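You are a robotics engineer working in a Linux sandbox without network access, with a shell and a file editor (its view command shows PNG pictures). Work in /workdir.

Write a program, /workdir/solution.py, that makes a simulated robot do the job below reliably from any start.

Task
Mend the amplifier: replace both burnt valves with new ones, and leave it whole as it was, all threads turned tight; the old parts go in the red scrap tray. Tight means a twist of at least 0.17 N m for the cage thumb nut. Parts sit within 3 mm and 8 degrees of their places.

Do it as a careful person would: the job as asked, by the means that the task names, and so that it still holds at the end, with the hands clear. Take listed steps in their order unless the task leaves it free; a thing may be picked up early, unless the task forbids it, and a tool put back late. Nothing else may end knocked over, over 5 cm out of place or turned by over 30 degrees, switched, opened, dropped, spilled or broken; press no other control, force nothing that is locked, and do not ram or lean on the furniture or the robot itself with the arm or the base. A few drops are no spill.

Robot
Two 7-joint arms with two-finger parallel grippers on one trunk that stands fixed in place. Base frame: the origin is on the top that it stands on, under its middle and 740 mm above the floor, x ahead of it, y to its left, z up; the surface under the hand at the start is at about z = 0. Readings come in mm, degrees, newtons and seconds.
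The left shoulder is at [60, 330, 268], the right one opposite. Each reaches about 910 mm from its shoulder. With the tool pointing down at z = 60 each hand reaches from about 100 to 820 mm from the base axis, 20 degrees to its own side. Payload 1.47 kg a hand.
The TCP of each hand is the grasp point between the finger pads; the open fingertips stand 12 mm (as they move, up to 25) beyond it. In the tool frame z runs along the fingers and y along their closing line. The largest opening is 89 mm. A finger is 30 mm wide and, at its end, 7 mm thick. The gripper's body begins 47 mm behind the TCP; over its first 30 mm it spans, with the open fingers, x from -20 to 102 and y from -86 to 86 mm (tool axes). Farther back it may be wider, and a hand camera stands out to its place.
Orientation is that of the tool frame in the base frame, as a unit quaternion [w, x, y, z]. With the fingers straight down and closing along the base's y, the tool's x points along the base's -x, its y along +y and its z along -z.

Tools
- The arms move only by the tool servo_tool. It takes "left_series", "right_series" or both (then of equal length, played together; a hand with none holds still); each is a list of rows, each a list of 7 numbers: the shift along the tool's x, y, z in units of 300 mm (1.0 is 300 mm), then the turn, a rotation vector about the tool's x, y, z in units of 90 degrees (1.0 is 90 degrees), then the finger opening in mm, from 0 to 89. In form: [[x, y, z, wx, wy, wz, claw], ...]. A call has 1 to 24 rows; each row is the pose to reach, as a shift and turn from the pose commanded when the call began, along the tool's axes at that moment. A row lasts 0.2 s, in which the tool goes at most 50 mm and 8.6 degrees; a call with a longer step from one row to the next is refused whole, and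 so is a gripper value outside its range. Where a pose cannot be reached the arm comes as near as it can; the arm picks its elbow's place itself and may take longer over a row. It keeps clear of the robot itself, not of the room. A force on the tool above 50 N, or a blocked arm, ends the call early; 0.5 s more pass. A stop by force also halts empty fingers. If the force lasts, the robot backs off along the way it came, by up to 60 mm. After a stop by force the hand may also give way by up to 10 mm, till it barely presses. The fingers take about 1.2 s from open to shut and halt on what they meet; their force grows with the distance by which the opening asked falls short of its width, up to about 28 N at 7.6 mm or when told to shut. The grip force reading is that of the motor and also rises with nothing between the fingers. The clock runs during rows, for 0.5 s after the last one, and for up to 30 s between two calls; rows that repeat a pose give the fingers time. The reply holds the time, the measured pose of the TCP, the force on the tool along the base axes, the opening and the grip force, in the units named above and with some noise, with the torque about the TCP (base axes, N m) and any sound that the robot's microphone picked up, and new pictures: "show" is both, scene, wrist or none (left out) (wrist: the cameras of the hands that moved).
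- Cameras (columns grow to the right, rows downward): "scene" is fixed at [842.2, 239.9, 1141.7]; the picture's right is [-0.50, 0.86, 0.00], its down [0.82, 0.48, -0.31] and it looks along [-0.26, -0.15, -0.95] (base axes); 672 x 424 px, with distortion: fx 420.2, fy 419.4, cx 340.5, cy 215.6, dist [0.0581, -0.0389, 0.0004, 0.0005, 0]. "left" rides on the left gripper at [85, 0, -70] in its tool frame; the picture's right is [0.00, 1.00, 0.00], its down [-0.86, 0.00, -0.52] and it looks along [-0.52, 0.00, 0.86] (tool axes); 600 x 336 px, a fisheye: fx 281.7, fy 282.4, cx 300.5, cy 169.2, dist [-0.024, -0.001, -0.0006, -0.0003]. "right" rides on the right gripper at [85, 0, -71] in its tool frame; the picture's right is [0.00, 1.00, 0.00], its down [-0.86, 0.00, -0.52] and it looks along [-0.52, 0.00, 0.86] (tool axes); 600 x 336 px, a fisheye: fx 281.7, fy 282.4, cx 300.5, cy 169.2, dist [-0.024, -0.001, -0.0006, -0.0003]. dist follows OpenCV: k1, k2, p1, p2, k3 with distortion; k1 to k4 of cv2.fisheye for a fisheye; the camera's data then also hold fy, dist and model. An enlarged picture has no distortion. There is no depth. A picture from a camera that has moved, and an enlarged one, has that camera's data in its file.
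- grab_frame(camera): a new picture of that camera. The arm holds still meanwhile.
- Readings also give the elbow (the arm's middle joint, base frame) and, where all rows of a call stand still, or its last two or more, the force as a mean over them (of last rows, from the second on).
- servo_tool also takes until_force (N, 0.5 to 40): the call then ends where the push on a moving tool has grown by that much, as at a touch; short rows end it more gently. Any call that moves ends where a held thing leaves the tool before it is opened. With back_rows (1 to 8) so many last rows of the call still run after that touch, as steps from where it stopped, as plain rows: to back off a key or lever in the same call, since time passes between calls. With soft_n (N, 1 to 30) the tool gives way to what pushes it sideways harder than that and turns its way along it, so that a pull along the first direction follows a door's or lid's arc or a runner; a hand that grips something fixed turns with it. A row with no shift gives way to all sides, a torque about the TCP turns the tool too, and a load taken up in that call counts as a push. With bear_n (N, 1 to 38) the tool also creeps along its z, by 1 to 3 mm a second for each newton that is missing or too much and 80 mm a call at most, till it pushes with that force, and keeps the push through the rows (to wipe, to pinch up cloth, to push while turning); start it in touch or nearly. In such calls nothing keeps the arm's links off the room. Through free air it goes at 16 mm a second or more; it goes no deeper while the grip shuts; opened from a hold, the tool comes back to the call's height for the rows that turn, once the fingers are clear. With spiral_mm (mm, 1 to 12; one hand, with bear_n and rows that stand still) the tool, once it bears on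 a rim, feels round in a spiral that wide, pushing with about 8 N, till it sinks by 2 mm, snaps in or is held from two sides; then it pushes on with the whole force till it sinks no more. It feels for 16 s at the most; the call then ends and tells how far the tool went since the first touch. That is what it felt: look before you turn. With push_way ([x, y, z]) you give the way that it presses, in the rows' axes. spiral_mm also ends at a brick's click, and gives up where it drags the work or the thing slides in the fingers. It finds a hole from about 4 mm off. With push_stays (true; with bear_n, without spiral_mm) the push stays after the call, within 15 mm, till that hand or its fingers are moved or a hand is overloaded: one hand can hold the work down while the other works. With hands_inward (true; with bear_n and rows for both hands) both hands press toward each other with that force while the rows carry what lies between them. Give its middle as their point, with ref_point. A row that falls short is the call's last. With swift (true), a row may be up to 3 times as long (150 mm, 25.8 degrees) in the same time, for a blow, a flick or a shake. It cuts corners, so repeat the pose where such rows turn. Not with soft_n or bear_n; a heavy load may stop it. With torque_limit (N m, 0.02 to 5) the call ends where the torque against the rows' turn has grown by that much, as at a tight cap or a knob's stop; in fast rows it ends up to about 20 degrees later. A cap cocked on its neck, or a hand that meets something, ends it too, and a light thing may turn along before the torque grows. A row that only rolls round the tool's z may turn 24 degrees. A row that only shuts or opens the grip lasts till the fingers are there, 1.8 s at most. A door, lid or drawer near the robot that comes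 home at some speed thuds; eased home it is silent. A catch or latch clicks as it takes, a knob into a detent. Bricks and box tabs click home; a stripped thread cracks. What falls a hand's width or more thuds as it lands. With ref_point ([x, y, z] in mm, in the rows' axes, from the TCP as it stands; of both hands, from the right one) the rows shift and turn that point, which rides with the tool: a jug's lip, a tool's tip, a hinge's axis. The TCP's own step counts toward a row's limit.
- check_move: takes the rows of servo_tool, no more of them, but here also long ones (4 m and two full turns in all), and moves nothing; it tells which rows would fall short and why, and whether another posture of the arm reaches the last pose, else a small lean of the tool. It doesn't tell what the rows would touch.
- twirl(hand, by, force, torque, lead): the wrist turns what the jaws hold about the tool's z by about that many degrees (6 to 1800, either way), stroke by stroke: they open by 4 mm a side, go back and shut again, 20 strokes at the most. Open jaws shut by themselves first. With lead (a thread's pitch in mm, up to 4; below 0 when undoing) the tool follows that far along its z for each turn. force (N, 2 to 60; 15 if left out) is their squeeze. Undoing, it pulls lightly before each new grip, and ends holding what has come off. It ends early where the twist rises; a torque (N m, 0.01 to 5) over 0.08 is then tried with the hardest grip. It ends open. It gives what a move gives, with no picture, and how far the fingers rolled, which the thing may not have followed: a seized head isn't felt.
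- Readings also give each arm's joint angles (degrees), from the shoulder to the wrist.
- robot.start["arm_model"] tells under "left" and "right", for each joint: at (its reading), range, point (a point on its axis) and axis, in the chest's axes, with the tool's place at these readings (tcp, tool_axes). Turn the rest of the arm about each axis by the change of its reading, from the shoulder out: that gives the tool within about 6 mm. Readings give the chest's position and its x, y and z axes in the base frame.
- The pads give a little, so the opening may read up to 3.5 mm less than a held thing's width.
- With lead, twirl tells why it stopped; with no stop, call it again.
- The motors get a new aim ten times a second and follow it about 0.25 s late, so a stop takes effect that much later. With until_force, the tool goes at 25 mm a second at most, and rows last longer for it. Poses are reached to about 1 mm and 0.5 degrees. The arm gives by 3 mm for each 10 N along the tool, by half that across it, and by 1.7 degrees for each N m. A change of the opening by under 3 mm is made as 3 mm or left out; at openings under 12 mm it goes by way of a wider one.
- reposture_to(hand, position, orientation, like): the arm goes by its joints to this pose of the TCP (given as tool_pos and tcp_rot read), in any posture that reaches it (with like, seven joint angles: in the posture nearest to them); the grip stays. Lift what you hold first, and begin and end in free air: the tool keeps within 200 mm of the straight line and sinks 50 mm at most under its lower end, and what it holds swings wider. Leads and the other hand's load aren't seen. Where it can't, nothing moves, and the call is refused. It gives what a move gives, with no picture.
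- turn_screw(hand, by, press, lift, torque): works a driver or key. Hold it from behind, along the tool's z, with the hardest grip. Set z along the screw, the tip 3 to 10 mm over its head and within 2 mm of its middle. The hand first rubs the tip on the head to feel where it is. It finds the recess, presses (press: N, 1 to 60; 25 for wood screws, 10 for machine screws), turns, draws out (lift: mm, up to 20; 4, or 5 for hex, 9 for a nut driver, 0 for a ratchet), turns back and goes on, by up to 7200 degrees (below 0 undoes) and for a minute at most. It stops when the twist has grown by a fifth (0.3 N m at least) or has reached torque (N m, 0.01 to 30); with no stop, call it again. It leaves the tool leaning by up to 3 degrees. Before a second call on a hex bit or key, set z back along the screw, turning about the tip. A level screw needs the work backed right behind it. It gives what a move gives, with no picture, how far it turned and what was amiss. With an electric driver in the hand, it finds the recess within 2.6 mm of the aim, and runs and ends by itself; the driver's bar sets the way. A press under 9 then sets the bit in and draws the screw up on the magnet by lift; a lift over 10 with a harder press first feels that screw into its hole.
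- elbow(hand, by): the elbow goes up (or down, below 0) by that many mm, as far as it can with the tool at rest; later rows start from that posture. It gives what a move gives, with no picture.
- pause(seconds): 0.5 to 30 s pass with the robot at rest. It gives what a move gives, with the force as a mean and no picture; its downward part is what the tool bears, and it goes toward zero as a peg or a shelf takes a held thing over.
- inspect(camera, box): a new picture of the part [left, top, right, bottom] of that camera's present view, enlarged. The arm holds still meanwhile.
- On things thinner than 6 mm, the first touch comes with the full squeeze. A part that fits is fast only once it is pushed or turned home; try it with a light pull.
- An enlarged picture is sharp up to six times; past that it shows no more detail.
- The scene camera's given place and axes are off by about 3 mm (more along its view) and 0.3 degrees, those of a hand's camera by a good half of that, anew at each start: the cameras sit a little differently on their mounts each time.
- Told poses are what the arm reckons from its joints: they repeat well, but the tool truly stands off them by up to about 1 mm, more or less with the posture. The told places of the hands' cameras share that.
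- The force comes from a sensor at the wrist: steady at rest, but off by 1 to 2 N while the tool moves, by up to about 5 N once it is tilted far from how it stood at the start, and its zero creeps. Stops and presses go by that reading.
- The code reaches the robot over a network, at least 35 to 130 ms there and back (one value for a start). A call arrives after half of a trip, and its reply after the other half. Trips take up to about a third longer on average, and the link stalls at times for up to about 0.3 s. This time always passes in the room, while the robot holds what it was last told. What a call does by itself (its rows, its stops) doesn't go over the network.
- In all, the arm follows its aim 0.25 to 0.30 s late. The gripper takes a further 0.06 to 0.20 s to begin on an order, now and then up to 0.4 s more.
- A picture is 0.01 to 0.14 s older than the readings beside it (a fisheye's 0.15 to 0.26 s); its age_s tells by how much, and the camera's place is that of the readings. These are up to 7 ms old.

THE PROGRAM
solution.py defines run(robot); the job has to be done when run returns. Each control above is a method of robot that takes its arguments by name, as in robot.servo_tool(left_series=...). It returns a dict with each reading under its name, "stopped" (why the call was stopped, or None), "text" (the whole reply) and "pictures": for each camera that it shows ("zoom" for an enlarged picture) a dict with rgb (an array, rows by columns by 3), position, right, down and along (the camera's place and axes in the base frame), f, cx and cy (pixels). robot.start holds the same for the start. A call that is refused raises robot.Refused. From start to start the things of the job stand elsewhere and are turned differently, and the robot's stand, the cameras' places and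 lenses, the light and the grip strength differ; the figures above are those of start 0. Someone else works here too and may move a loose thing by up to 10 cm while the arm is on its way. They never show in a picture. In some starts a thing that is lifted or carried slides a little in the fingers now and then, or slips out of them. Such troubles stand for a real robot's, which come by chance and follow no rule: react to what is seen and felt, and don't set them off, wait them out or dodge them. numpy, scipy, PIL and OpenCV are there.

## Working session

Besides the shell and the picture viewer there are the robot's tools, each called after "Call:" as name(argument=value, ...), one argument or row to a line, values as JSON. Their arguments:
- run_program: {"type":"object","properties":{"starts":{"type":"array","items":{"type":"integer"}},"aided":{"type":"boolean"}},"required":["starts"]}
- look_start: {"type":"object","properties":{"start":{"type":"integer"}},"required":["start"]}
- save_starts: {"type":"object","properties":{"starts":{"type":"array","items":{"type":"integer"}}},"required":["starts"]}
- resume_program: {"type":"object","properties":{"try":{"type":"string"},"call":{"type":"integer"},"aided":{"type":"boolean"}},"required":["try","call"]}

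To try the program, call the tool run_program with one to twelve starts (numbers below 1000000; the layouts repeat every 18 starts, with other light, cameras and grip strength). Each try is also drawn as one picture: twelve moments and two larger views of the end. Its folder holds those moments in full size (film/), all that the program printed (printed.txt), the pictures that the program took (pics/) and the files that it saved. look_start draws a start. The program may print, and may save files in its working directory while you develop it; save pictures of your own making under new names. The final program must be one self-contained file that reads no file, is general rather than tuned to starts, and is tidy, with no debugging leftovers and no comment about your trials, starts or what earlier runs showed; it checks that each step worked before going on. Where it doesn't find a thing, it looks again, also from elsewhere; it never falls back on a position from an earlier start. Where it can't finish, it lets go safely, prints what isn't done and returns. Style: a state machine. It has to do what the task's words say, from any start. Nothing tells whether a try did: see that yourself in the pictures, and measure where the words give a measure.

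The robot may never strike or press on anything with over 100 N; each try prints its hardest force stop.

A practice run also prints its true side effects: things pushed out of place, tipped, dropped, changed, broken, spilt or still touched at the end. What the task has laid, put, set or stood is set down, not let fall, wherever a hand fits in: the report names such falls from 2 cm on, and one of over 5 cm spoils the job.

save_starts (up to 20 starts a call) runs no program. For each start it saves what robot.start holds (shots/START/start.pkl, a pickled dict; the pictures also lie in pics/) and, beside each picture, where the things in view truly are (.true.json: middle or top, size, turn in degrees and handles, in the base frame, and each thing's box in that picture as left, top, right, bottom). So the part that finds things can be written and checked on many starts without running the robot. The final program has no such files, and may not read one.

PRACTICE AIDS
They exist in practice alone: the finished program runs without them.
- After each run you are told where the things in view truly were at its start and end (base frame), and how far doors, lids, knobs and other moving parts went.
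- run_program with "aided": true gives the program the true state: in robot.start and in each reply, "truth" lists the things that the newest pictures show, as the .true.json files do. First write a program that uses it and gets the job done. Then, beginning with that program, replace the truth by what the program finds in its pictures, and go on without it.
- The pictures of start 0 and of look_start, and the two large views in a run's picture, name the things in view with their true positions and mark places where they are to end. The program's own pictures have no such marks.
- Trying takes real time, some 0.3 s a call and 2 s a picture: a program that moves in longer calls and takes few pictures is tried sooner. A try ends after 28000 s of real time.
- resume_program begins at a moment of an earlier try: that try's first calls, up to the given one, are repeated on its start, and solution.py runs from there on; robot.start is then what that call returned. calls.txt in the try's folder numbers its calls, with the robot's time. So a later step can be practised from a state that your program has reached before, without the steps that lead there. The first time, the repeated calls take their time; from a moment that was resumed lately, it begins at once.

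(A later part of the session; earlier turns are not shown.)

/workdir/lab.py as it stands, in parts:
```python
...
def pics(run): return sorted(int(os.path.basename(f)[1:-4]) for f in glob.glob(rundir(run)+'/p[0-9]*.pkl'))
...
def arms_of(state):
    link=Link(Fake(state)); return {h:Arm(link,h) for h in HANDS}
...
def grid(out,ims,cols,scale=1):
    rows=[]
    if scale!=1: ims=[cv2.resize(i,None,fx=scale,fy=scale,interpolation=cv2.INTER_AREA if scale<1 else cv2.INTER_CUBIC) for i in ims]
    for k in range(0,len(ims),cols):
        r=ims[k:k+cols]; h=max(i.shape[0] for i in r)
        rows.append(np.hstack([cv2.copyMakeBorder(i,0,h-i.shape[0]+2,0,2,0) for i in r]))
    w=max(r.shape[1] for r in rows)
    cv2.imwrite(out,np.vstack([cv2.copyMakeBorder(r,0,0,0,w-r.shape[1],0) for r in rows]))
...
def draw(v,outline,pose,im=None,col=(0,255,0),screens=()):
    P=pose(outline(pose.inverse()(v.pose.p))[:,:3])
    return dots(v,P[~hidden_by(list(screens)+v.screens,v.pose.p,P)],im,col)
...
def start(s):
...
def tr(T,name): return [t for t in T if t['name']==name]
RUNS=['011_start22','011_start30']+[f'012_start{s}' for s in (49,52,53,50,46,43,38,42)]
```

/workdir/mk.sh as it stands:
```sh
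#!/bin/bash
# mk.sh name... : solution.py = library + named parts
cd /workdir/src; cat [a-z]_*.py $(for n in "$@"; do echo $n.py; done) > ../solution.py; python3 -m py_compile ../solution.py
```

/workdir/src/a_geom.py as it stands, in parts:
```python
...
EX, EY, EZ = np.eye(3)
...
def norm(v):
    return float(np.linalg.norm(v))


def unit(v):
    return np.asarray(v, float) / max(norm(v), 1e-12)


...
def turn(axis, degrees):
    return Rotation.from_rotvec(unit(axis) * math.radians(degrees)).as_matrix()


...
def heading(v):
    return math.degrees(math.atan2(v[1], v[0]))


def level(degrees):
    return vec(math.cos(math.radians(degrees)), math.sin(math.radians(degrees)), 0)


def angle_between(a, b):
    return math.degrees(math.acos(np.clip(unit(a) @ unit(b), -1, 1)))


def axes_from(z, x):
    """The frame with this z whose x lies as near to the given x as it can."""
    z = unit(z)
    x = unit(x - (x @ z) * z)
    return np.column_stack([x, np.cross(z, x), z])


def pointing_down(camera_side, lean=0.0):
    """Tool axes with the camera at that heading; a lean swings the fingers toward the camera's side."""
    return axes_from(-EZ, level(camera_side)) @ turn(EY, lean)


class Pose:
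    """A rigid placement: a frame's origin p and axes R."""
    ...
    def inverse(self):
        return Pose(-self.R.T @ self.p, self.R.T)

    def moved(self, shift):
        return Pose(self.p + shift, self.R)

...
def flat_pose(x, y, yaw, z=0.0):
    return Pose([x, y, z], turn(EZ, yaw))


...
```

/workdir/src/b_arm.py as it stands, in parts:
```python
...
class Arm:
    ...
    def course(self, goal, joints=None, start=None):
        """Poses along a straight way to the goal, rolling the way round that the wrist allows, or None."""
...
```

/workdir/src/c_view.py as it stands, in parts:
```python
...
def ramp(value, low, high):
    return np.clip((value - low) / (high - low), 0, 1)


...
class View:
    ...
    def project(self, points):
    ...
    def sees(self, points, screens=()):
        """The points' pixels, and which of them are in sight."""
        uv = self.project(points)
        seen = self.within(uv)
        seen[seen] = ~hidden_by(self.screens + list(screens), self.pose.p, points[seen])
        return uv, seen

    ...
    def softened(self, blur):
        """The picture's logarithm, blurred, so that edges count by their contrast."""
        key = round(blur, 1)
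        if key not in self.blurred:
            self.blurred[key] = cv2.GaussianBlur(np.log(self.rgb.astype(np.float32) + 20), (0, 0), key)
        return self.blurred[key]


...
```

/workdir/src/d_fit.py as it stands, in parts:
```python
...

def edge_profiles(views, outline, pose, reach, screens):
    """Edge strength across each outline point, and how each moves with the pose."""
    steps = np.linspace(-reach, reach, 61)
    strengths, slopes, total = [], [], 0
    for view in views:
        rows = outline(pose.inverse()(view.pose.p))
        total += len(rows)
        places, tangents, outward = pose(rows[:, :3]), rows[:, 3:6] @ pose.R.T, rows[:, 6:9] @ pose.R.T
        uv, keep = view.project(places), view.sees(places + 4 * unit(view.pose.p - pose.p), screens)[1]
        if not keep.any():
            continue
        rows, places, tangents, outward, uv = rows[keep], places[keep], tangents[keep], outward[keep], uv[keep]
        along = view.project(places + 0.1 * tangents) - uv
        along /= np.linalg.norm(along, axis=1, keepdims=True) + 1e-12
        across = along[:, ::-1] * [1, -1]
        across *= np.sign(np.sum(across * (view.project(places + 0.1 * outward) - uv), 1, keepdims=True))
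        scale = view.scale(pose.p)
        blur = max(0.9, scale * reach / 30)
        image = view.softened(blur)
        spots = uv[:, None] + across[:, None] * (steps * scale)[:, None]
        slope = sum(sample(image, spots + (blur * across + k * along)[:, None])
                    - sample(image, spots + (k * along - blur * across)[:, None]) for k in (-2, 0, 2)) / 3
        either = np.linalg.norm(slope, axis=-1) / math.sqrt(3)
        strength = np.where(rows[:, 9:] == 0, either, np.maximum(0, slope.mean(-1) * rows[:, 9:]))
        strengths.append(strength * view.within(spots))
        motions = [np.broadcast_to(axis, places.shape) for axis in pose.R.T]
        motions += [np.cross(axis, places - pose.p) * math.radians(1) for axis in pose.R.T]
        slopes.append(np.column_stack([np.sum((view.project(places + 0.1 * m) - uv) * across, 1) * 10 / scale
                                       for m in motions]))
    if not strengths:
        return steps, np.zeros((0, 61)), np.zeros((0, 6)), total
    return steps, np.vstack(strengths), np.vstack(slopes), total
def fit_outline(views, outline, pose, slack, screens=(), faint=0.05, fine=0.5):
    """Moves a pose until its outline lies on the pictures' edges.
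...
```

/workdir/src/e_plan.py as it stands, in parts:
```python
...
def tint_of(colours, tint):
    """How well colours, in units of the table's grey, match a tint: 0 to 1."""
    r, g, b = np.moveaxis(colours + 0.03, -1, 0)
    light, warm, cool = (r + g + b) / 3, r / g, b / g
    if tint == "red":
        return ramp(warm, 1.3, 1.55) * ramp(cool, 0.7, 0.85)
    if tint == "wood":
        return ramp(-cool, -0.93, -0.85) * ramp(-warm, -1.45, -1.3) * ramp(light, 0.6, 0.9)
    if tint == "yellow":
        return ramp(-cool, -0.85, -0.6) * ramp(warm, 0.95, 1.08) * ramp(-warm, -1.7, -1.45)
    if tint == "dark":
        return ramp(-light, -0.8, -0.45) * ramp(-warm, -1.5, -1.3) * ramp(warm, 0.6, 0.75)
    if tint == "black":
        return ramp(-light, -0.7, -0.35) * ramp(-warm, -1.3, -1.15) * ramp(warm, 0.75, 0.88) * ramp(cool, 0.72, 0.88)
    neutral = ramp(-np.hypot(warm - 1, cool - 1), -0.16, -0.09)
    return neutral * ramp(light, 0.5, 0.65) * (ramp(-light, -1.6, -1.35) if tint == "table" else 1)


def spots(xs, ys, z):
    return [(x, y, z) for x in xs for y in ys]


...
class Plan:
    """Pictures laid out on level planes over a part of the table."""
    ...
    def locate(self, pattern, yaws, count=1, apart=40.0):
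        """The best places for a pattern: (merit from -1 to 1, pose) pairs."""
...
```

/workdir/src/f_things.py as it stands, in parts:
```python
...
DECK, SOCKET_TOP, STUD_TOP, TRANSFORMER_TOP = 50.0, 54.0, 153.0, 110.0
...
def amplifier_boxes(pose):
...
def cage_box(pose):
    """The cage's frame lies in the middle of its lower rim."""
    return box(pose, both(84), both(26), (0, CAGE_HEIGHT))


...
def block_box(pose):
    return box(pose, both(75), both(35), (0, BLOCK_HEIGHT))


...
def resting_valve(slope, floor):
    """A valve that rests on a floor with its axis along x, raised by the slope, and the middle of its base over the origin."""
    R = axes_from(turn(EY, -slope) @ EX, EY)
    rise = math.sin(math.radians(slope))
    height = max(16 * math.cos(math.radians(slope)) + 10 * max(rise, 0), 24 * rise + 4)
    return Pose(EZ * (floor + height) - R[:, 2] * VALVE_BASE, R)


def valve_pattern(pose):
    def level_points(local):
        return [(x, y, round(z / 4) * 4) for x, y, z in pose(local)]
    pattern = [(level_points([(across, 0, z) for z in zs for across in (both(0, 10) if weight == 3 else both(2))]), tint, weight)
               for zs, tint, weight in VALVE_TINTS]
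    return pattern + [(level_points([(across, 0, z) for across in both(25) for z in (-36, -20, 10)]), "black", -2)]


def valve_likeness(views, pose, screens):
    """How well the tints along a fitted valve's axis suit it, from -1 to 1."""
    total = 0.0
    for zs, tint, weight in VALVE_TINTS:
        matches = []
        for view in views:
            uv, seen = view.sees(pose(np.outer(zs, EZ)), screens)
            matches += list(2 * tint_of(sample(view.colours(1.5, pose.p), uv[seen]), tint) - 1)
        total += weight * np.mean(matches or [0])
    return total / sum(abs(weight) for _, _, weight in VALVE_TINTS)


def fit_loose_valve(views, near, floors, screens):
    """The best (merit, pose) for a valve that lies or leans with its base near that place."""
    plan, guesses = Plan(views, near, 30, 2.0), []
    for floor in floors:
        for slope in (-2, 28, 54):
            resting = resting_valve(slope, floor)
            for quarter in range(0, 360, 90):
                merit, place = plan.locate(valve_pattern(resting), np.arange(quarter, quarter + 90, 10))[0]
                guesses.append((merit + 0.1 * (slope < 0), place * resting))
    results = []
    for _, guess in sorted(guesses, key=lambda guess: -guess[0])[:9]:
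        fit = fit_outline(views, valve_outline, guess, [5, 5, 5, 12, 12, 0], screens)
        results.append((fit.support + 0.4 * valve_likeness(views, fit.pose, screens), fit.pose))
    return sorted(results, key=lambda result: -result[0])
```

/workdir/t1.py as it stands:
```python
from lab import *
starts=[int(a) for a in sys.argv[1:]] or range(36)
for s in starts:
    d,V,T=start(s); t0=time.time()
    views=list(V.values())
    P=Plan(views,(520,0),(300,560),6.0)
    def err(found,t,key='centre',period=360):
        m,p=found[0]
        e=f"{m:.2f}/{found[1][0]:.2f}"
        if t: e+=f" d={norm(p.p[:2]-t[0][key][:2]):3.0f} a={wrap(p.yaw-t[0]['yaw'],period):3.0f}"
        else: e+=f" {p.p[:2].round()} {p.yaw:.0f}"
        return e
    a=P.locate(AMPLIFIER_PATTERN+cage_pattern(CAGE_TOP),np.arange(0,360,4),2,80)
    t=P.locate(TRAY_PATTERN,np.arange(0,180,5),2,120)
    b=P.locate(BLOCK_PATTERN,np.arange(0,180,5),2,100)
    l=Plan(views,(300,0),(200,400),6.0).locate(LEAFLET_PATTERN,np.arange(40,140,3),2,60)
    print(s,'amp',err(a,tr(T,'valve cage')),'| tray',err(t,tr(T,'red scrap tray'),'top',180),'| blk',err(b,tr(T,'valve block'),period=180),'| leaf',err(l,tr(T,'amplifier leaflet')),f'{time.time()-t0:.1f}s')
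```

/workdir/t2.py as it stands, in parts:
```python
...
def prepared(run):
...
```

View /workdir/v/a.png

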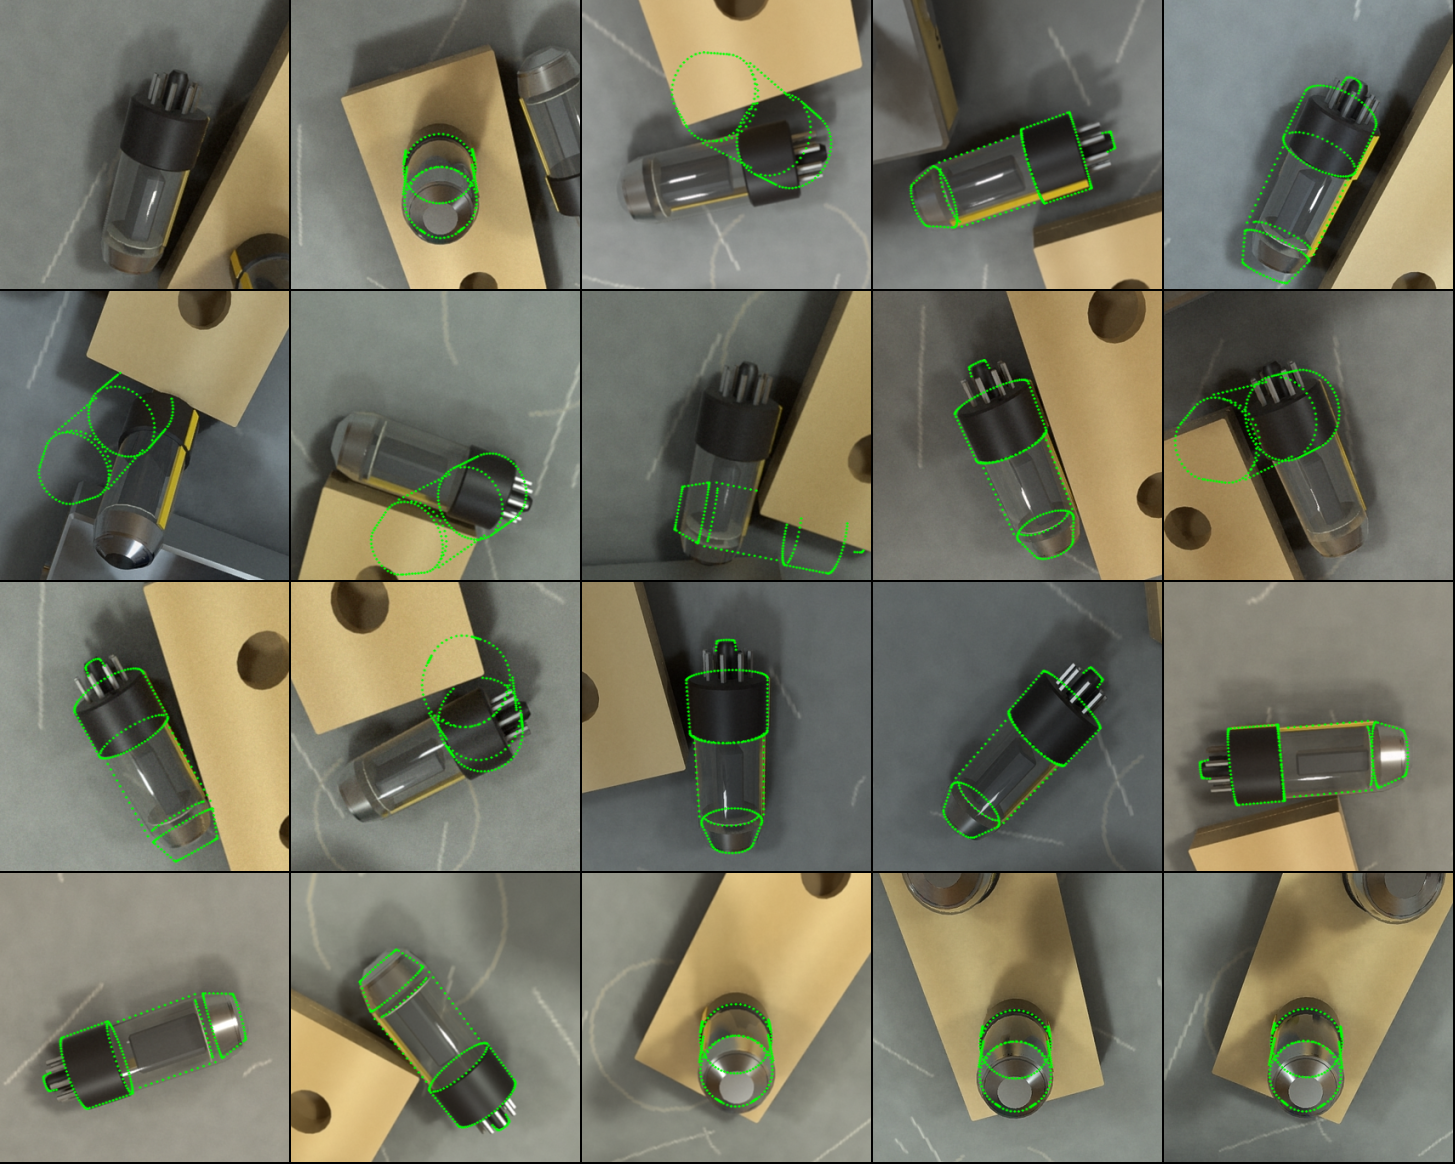

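```bash
cd /workdir; python3 - <<'E'
s=open('/workdir/src/d_fit.py').read()
a=s.index('def edge_profiles')
s=s[:a]+'''def crossings(view, outline, pose, screens):
    """An outline's points in sight: their places, pixels, outward ways in the picture and shades; and how many it has."""
    rows = outline(pose.inverse()(view.pose.p))
    total = len(rows)
    rows = rows[view.sees(pose(rows[:, :3]) + 4 * unit(view.pose.p - pose.p), screens)[1]]
    places = pose(rows[:, :3])
    uv = view.project(places)
    across = (view.project(places + 0.1 * rows[:, 3:6] @ pose.R.T) - uv)[:, ::-1] * [1, -1]
    across /= np.linalg.norm(across, axis=1, keepdims=True) + 1e-12
    across *= np.sign(np.sum(across * (view.project(places + 0.1 * rows[:, 6:9] @ pose.R.T) - uv), 1, keepdims=True))
    return places, uv, across, rows[:, 9], total


def edge_layers(view, point, reach, faint=0.05):
    """For 16 ways, and then for 8 of either shade: how strong an edge runs across it within that reach of each pixel."""
    scale = view.scale(point)
    blur = max(0.8, 0.35 * scale)
    image = view.softened(blur).mean(-1)
    gx, gy = (cv2.Sobel(image, -1, *order) * blur / 4 for order in ((1, 0), (0, 1)))
    size = np.hypot(gx, gy) + 1e-6
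    disc = cv2.getStructuringElement(cv2.MORPH_ELLIPSE, (2 * max(1, round(reach * scale)) + 1,) * 2)
    layers = [cv2.dilate(size / (size + faint) * ramp((gx * math.cos(a) + gy * math.sin(a)) / size, 0.85, 0.96), disc)
              for a in np.arange(16) * math.pi / 8]
    return np.array(layers + [np.maximum(layers[k], layers[k + 8]) for k in range(8)])


def scan_outline(views, outline, poses, shifts, reach, screens):
    """How well the outline lies on edges for each pose moved by each shift."""
    sums, counts = np.zeros((len(poses), len(shifts))), np.zeros((len(poses), 1))
    for view in views:
        layers = edge_layers(view, poses[0].p, reach)
        for k, pose in enumerate(poses):
            places, uv, across, shade, total = crossings(view, outline, pose, screens)
            way = np.rint(np.arctan2(across[:, 1], across[:, 0]) * 8 / math.pi).astype(int)
            layer = np.where(shade == 0, 16 + way % 8, (way + 8 * (shade < 0)) % 16)
            slopes = np.stack([view.project(places + axis) - uv for axis in (EX, EY, EZ)])
            u, v = np.moveaxis(np.clip(uv + np.tensordot(shifts, slopes, 1) + 0.5, 0, view.size - 1).astype(int), -1, 0)
            sums[k] += layers[layer, v, u].sum(1) + 0.25 * (total - len(uv))
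            counts[k] += total
    return sums / counts


'''+s[a:]
a=s.index("        rows = outline(pose.inverse()(view.pose.p))\n        total += len(rows)"); b=s.index("        scale = view.scale(pose.p)\n        blur = max(0.9")
s=s[:a]+'''        places, uv, across, shade, count = crossings(view, outline, pose, screens)
        total += count
        if not len(uv):
            continue
        along, shade = across[:, ::-1] * [1, -1], shade[:, None]
'''+s[b:]
s=s.replace("np.where(rows[:, 9:] == 0, either, np.maximum(0, slope.mean(-1) * rows[:, 9:]))","np.where(shade == 0, either, np.maximum(0, slope.mean(-1) * shade))")
open('/workdir/src/d_fit.py','w').write(s)
s=open('/workdir/src/f_things.py').read()
a=s.index('def valve_pattern'); b=s.index('def valve_likeness')
s=s[:a]+'''def ring(radius, count, z):
    return [(*(radius * level(k * 360 / count))[:2], z) for k in range(count)]


def base_pattern(floor):
    """The black base of a valve that rests on that floor."""
    return [(ring(4, 4, floor + 18) + ring(10, 8, floor + 18), "black", 2), (ring(30, 12, floor + 18), "black", -1)]


'''+s[b:]
a=s.index('def fit_loose_valve')
s=s[:a]+'''def fit_loose_valve(views, near, floor, screens):
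    """The best (merit, pose) for a valve that lies or leans on the floor with its base near that place."""
    poses = [flat_pose(near[0], near[1], yaw) * resting_valve(slope, floor)
             for slope, step in ((-2, 8), (20, 10), (38, 12), (54, 15)) for yaw in range(0, 360, step)]
    shifts = np.array(spots(np.arange(-15, 16, 2.5), np.arange(-15, 16, 2.5), 0))
    merits = scan_outline(views, valve_outline, poses, shifts, 1.5, screens)
    guesses, results = [], []
    for k in np.argsort(-merits.max(1)):
        if len(guesses) < 6 and all(angle_between(poses[k].R[:, 2], other.R[:, 2]) > 22 for other in guesses):
            guesses.append(poses[k].moved(shifts[merits[k].argmax()]))
    for guess in guesses:
        fit = fit_outline(views, valve_outline, guess, [3, 3, 3, 7, 7, 0], screens)
        results.append((fit.support + 0.4 * valve_likeness(views, fit.pose, screens), fit.pose))
    return sorted(results, key=lambda result: -result[0])


'''
open('/workdir/src/f_things.py','w').write(s)
s=open('/workdir/src/e_plan.py').read()
s=s.replace("ramp(-light, -0.7, -0.35) * ramp(-warm, -1.3","ramp(-light, -0.75, -0.3) * ramp(-warm, -1.3")
open('/workdir/src/e_plan.py','w').write(s)
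E
cat > t4.py <<'E'
from t2 import *
dr=[]
for run in RUNS:
    views,fb,e=prepared(run); d,V,T=start(run); B=fb.pose
    c=tr(T,'valve cage')[0]; A=flat_pose(*c['centre'][:2],c['yaw']); t=tr(T,'red scrap tray')[0]
    hid=amplifier_boxes(A)+[cage_box(A.moved(EZ*DECK))]
    t0=time.time()
    P=Plan([views[0],view(run,pics(run)[-1]),V['right']],B.p,200,3.0,hid)
    cands=P.locate(base_pattern(0),[0],6,35)
    tv=[np.array(t['centre']) for t in tr(T,'new valve')]
    print(run,'cands',[(round(m,2),int(min(norm(p.p[:2]-c[:2]) for c in tv))) for m,p in cands],[t['tilt'] for t in tr(T,'new valve')],f'{time.time()-t0:.1f}s')
    for t in tr(T,'new valve'):
        c=np.array(t['centre']); vs=sorted(views[1:],key=lambda v:norm(v.tool.p[:2]-c[:2]))[:2]
        vs=[v for v in vs if norm(v.tool.p[:2]-c[:2])<20]
        scr=[block_box(B)]+hid; t0=time.time()
        if t['tilt']==0: continue
        m,near=Plan(vs,c,36,2.0,hid).locate(base_pattern(0),[0])[0]
        r=fit_loose_valve(vs,near.p,0,scr)
        p=r[0][1]; other=[round(float(m),2) for m,q in r if norm(q.p-p.p)>4 or angle_between(q.R[:,2],p.R[:,2])>10]
        print('    ',len(vs),t['yaw'],t['tilt'],'blob',round(m,2),round(norm((p(EZ*-20)-near.p)[:2])),'fit',round(r[0][0],2),other[:2],(p.p-c).round(1),round(heading(p.R[:,2])),round(angle_between(p.R[:,2],EZ),1),f'{time.time()-t0:.1f}s')
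        dr.append(draw(vs[0],valve_outline,p,screens=scr)[130:470,130:470])
grid('v/a.png',dr,6,0.7)
E
python3 t4.py
```

```text
011_start22 cands [(0.6, 156), (0.38, 25), (0.3, 9), (0.19, 309), (0.19, 231), (0.18, 133)] [92, 0] 0.0s
     2 175.0 92 blob 0.7 11 fit 0.82 [0.7, 0.69] [-0.4 -0.1  0.1] 95 92.3 3.0s
011_start30 cands [(0.59, 22), (0.5, 25), (0.44, 80), (0.43, 33), (0.36, 125), (0.2, 30)] [92, 92] 0.0s
     2 -99.0 92 blob 0.47 11 fit 0.71 [0.53, 0.47] [-0.1  0.1  0.4] 173 91.4 2.8s
     2 91.0 92 blob 0.48 7 fit 0.71 [0.61, 0.53] [-0.2 -0.3  1. ] 180 92.1 2.8s
012_start49 cands [(0.41, 21), (0.22, 2), (0.22, 127), (0.21, 73), (0.15, 323), (0.14, 143)] [92, 36] 0.0s
     2 -3.0 92 blob 0.46 4 fit 0.7 [0.62, 0.45] [ 0.4 -0.7  0.7] 85 91.7 2.9s
     2 -40.0 36 blob 0.31 17 fit 0.61 [0.39, 0.33] [ 1.2 -0.6  0.2] 85 35.4 2.7s
012_start52 cands [(0.7, 25), (0.5, 45), (0.49, 164), (0.38, 23), (0.16, 117), (0.16, 77)] [92, 92] 0.0s
     2 81.0 92 blob 0.25 1 fit 0.58 [0.41, 0.35] [-1.3 -0.9 -2.4] 1 91.9 2.7s
     2 178.0 92 blob 0.66 9 fit 0.75 [0.57, 0.56] [-0.6 -1.2  2.5] 97 86.7 2.6s
012_start53 no calibration [0.53, 0.49]
012_start53 cands [(0.58, 48), (0.52, 30), (0.35, 127), (0.33, 56), (0.3, 24), (0.26, 163)] [92, 92] 0.0s
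     2 -7.0 92 blob 0.72 3 fit 0.72 [0.59, 0.52] [-0.6  1.4 -1.8] -88 92.3 2.6s
     1 -8.0 92 blob 0.69 2 fit 0.86 [0.67, 0.64] [-1.   0.6 -5.5] -89 91.9 1.2s
012_start50 cands [(0.5, 30), (0.41, 27), (0.37, 190), (0.3, 166), (0.25, 202), (0.19, 194)] [92, 92] 0.0s
     2 -1.0 92 blob 0.48 13 fit 0.7 [0.57, 0.55] [0.1 1.2 0.1] -80 89.7 2.7s
     2 -92.0 92 blob 0.37 3 fit 0.61 [0.46, 0.41] [-0.3  1.4 -0.7] -171 96.2 2.6s
012_start46 cands [(0.68, 23), (0.66, 22), (0.2, 299), (0.19, 226), (0.17, 138), (0.14, 260)] [92, 92] 0.0s
     2 -29.0 92 blob 0.69 5 fit 0.84 [0.63, 0.49] [0.5 1.3 0. ] -108 92.1 2.7s
     2 -72.0 92 blob 0.64 4 fit 0.84 [0.63, 0.59] [1.3 0.8 0.1] -152 93.0 2.7s
012_start43 cands [(0.5, 24), (0.41, 21), (0.19, 201), (0.13, 267), (0.12, 201), (0.11, 192)] [92, 92] 0.0s
     2 -76.0 92 blob 0.61 4 fit 0.79 [0.51, 0.46] [-0.2 -0.9 -0.6] -156 94.0 2.7s
     2 -50.0 92 blob 0.54 6 fit 0.83 [0.64, 0.46] [-0.1 -2.3  0.1] -141 91.7 3.0s
012_start38 cands [(0.64, 24), (0.43, 130), (0.3, 142), (0.19, 148), (0.18, 166), (0.14, 159)] [92, 0] 0.0s
     2 41.0 92 blob 0.51 11 fit 0.72 [0.5, 0.43] [-0.4  1.5 -1. ] -33 92.1 2.9s
012_start42 cands [(0.3, 241), (0.27, 10), (0.26, 172), (0.22, 126), (0.16, 132), (0.14, 114)] [0, 0] 0.0s
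```

View /workdir/v/a.png

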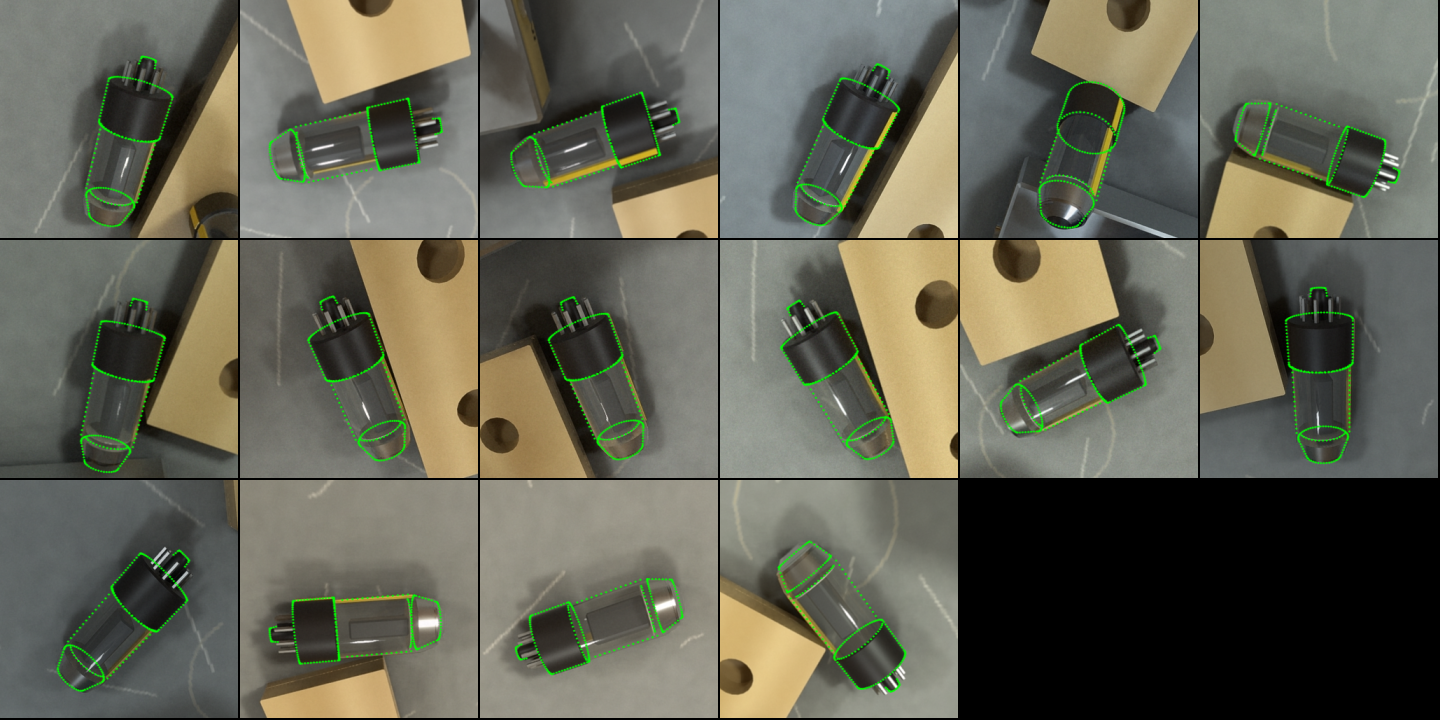

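```bash
cd /workdir
cat > t5.py <<'E'
from lab import *
d,V,T=start(0); arms=arms_of(d); L,R=arms['left'],arms['right']
seed={}
for h,a,sg in (('left',L,1),('right',R,-1)):
    c=a.course(Pose((420,380*sg,360),pointing_down(0))); seed[h]=(c[0][-1],c[1]); print(h,c[1].round())
give=Pose((14,0,-16),axes_from(-EX,-EZ))   # tool in the valve frame, x up
res=[]
for x,y in ((480,-120),(520,-100),(500,-160)):
 for az in (60,75,90,105,120,135):
  for el in (20,35,50):
   for roll in (-30,0,30):
    H=Pose((x,y,270),axes_from(turn(EZ,az)@turn(EY,-el)@EX,EZ)@turn(EZ,roll))
    c=R.course(H*give,seed['right'][1],seed['right'][0])
    if not c: continue
    jr=c[1]
    ms=[]
    for back in (32,84):
        c=L.course(Pose(H(EZ*back),axes_from(-H.R[:,2],EZ)),seed['left'][1],seed['left'][0])
        if not c: break
        ms.append(c[1])
    else:
        def margin(j,ch): return min((j-ch.low)[:6].min(),(ch.high-j)[:6].min(),abs(j[5])*1.2)
        m=min(margin(jr,R.chain),175-abs(jr[6]),*[margin(j,L.chain) for j in ms])
        res.append((m,x,y,az,el,roll,jr.round(),ms[0].round()))
res.sort(key=lambda r:-r[0])
for r in res[:14]: print(round(r[0]),*r[1:])
E
python3 t5.py
```

```text
left [ 23. -24. -24. 117. -10.  86.   2.]
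right [-61. -30.  39. 116.  18.  89. -26.]
76 520 -100 75 50 30 [-52.  32.  68. 105.  27.  73.  94.] [ 46.  20. -21.  90.  50.  70. -96.]
74 480 -120 75 35 30 [-55.  19.  68. 107.  25.  81. 101.] [  52.   16.  -26.  103.   68.   69. -109.]
73 500 -160 75 50 30 [-61.  26.  66. 108.  30.  80.  87.] [ 48.  23. -17.  86.  49.  66. -90.]
73 480 -120 60 20 30 [-99. -22.  96. 106.  49.  96. 102.] [  39.   31.  -22.   89.   77.   94. -121.]
72 500 -160 75 35 30 [-57.  26.  68. 102.  19.  83. 103.] [  48.   23.  -21.   94.   69.   68. -106.]
68 520 -100 75 20 0 [-78. -41.  75. 113.  60.  82.  88.] [  43.   25.  -28.  100.   84.   84. -121.]
67 480 -120 75 50 30 [-64.  24.  73. 114.  33.  76.  88.] [ 51.  15. -21.  97.  49.  65. -94.]
67 520 -100 90 35 30 [-32.  39.  58.  82.   9.  93. 104.] [  56.   12.  -30.  109.   72.   56. -104.]
67 500 -160 60 35 30 [-70.  10.  73. 114.  35.  76. 101.] [  40.   34.  -16.   75.   64.   85. -109.]
66 520 -100 90 35 0 [-83. -18.  86. 115.  56.  75.  73.] [  56.   12.  -30.  109.   72.   56. -104.]
65 520 -100 90 50 30 [-38.  41.  60.  88.  18.  88.  92.] [ 52.  12. -22. 102.  49.  54. -84.]
65 500 -160 90 20 0 [-79. -31.  73. 114.  50.  84.  71.] [  62.   16.  -33.  112.   97.   59. -120.]
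65 500 -160 90 20 30 [-37.  34.  61.  83.  -1. 100. 110.] [  62.   16.  -33.  112.   97.   59. -120.]
64 480 -120 60 35 30 [-89. -12.  88. 117.  54.  86.  92.] [  42.   27.  -21.   86.   64.   86. -113.]
```

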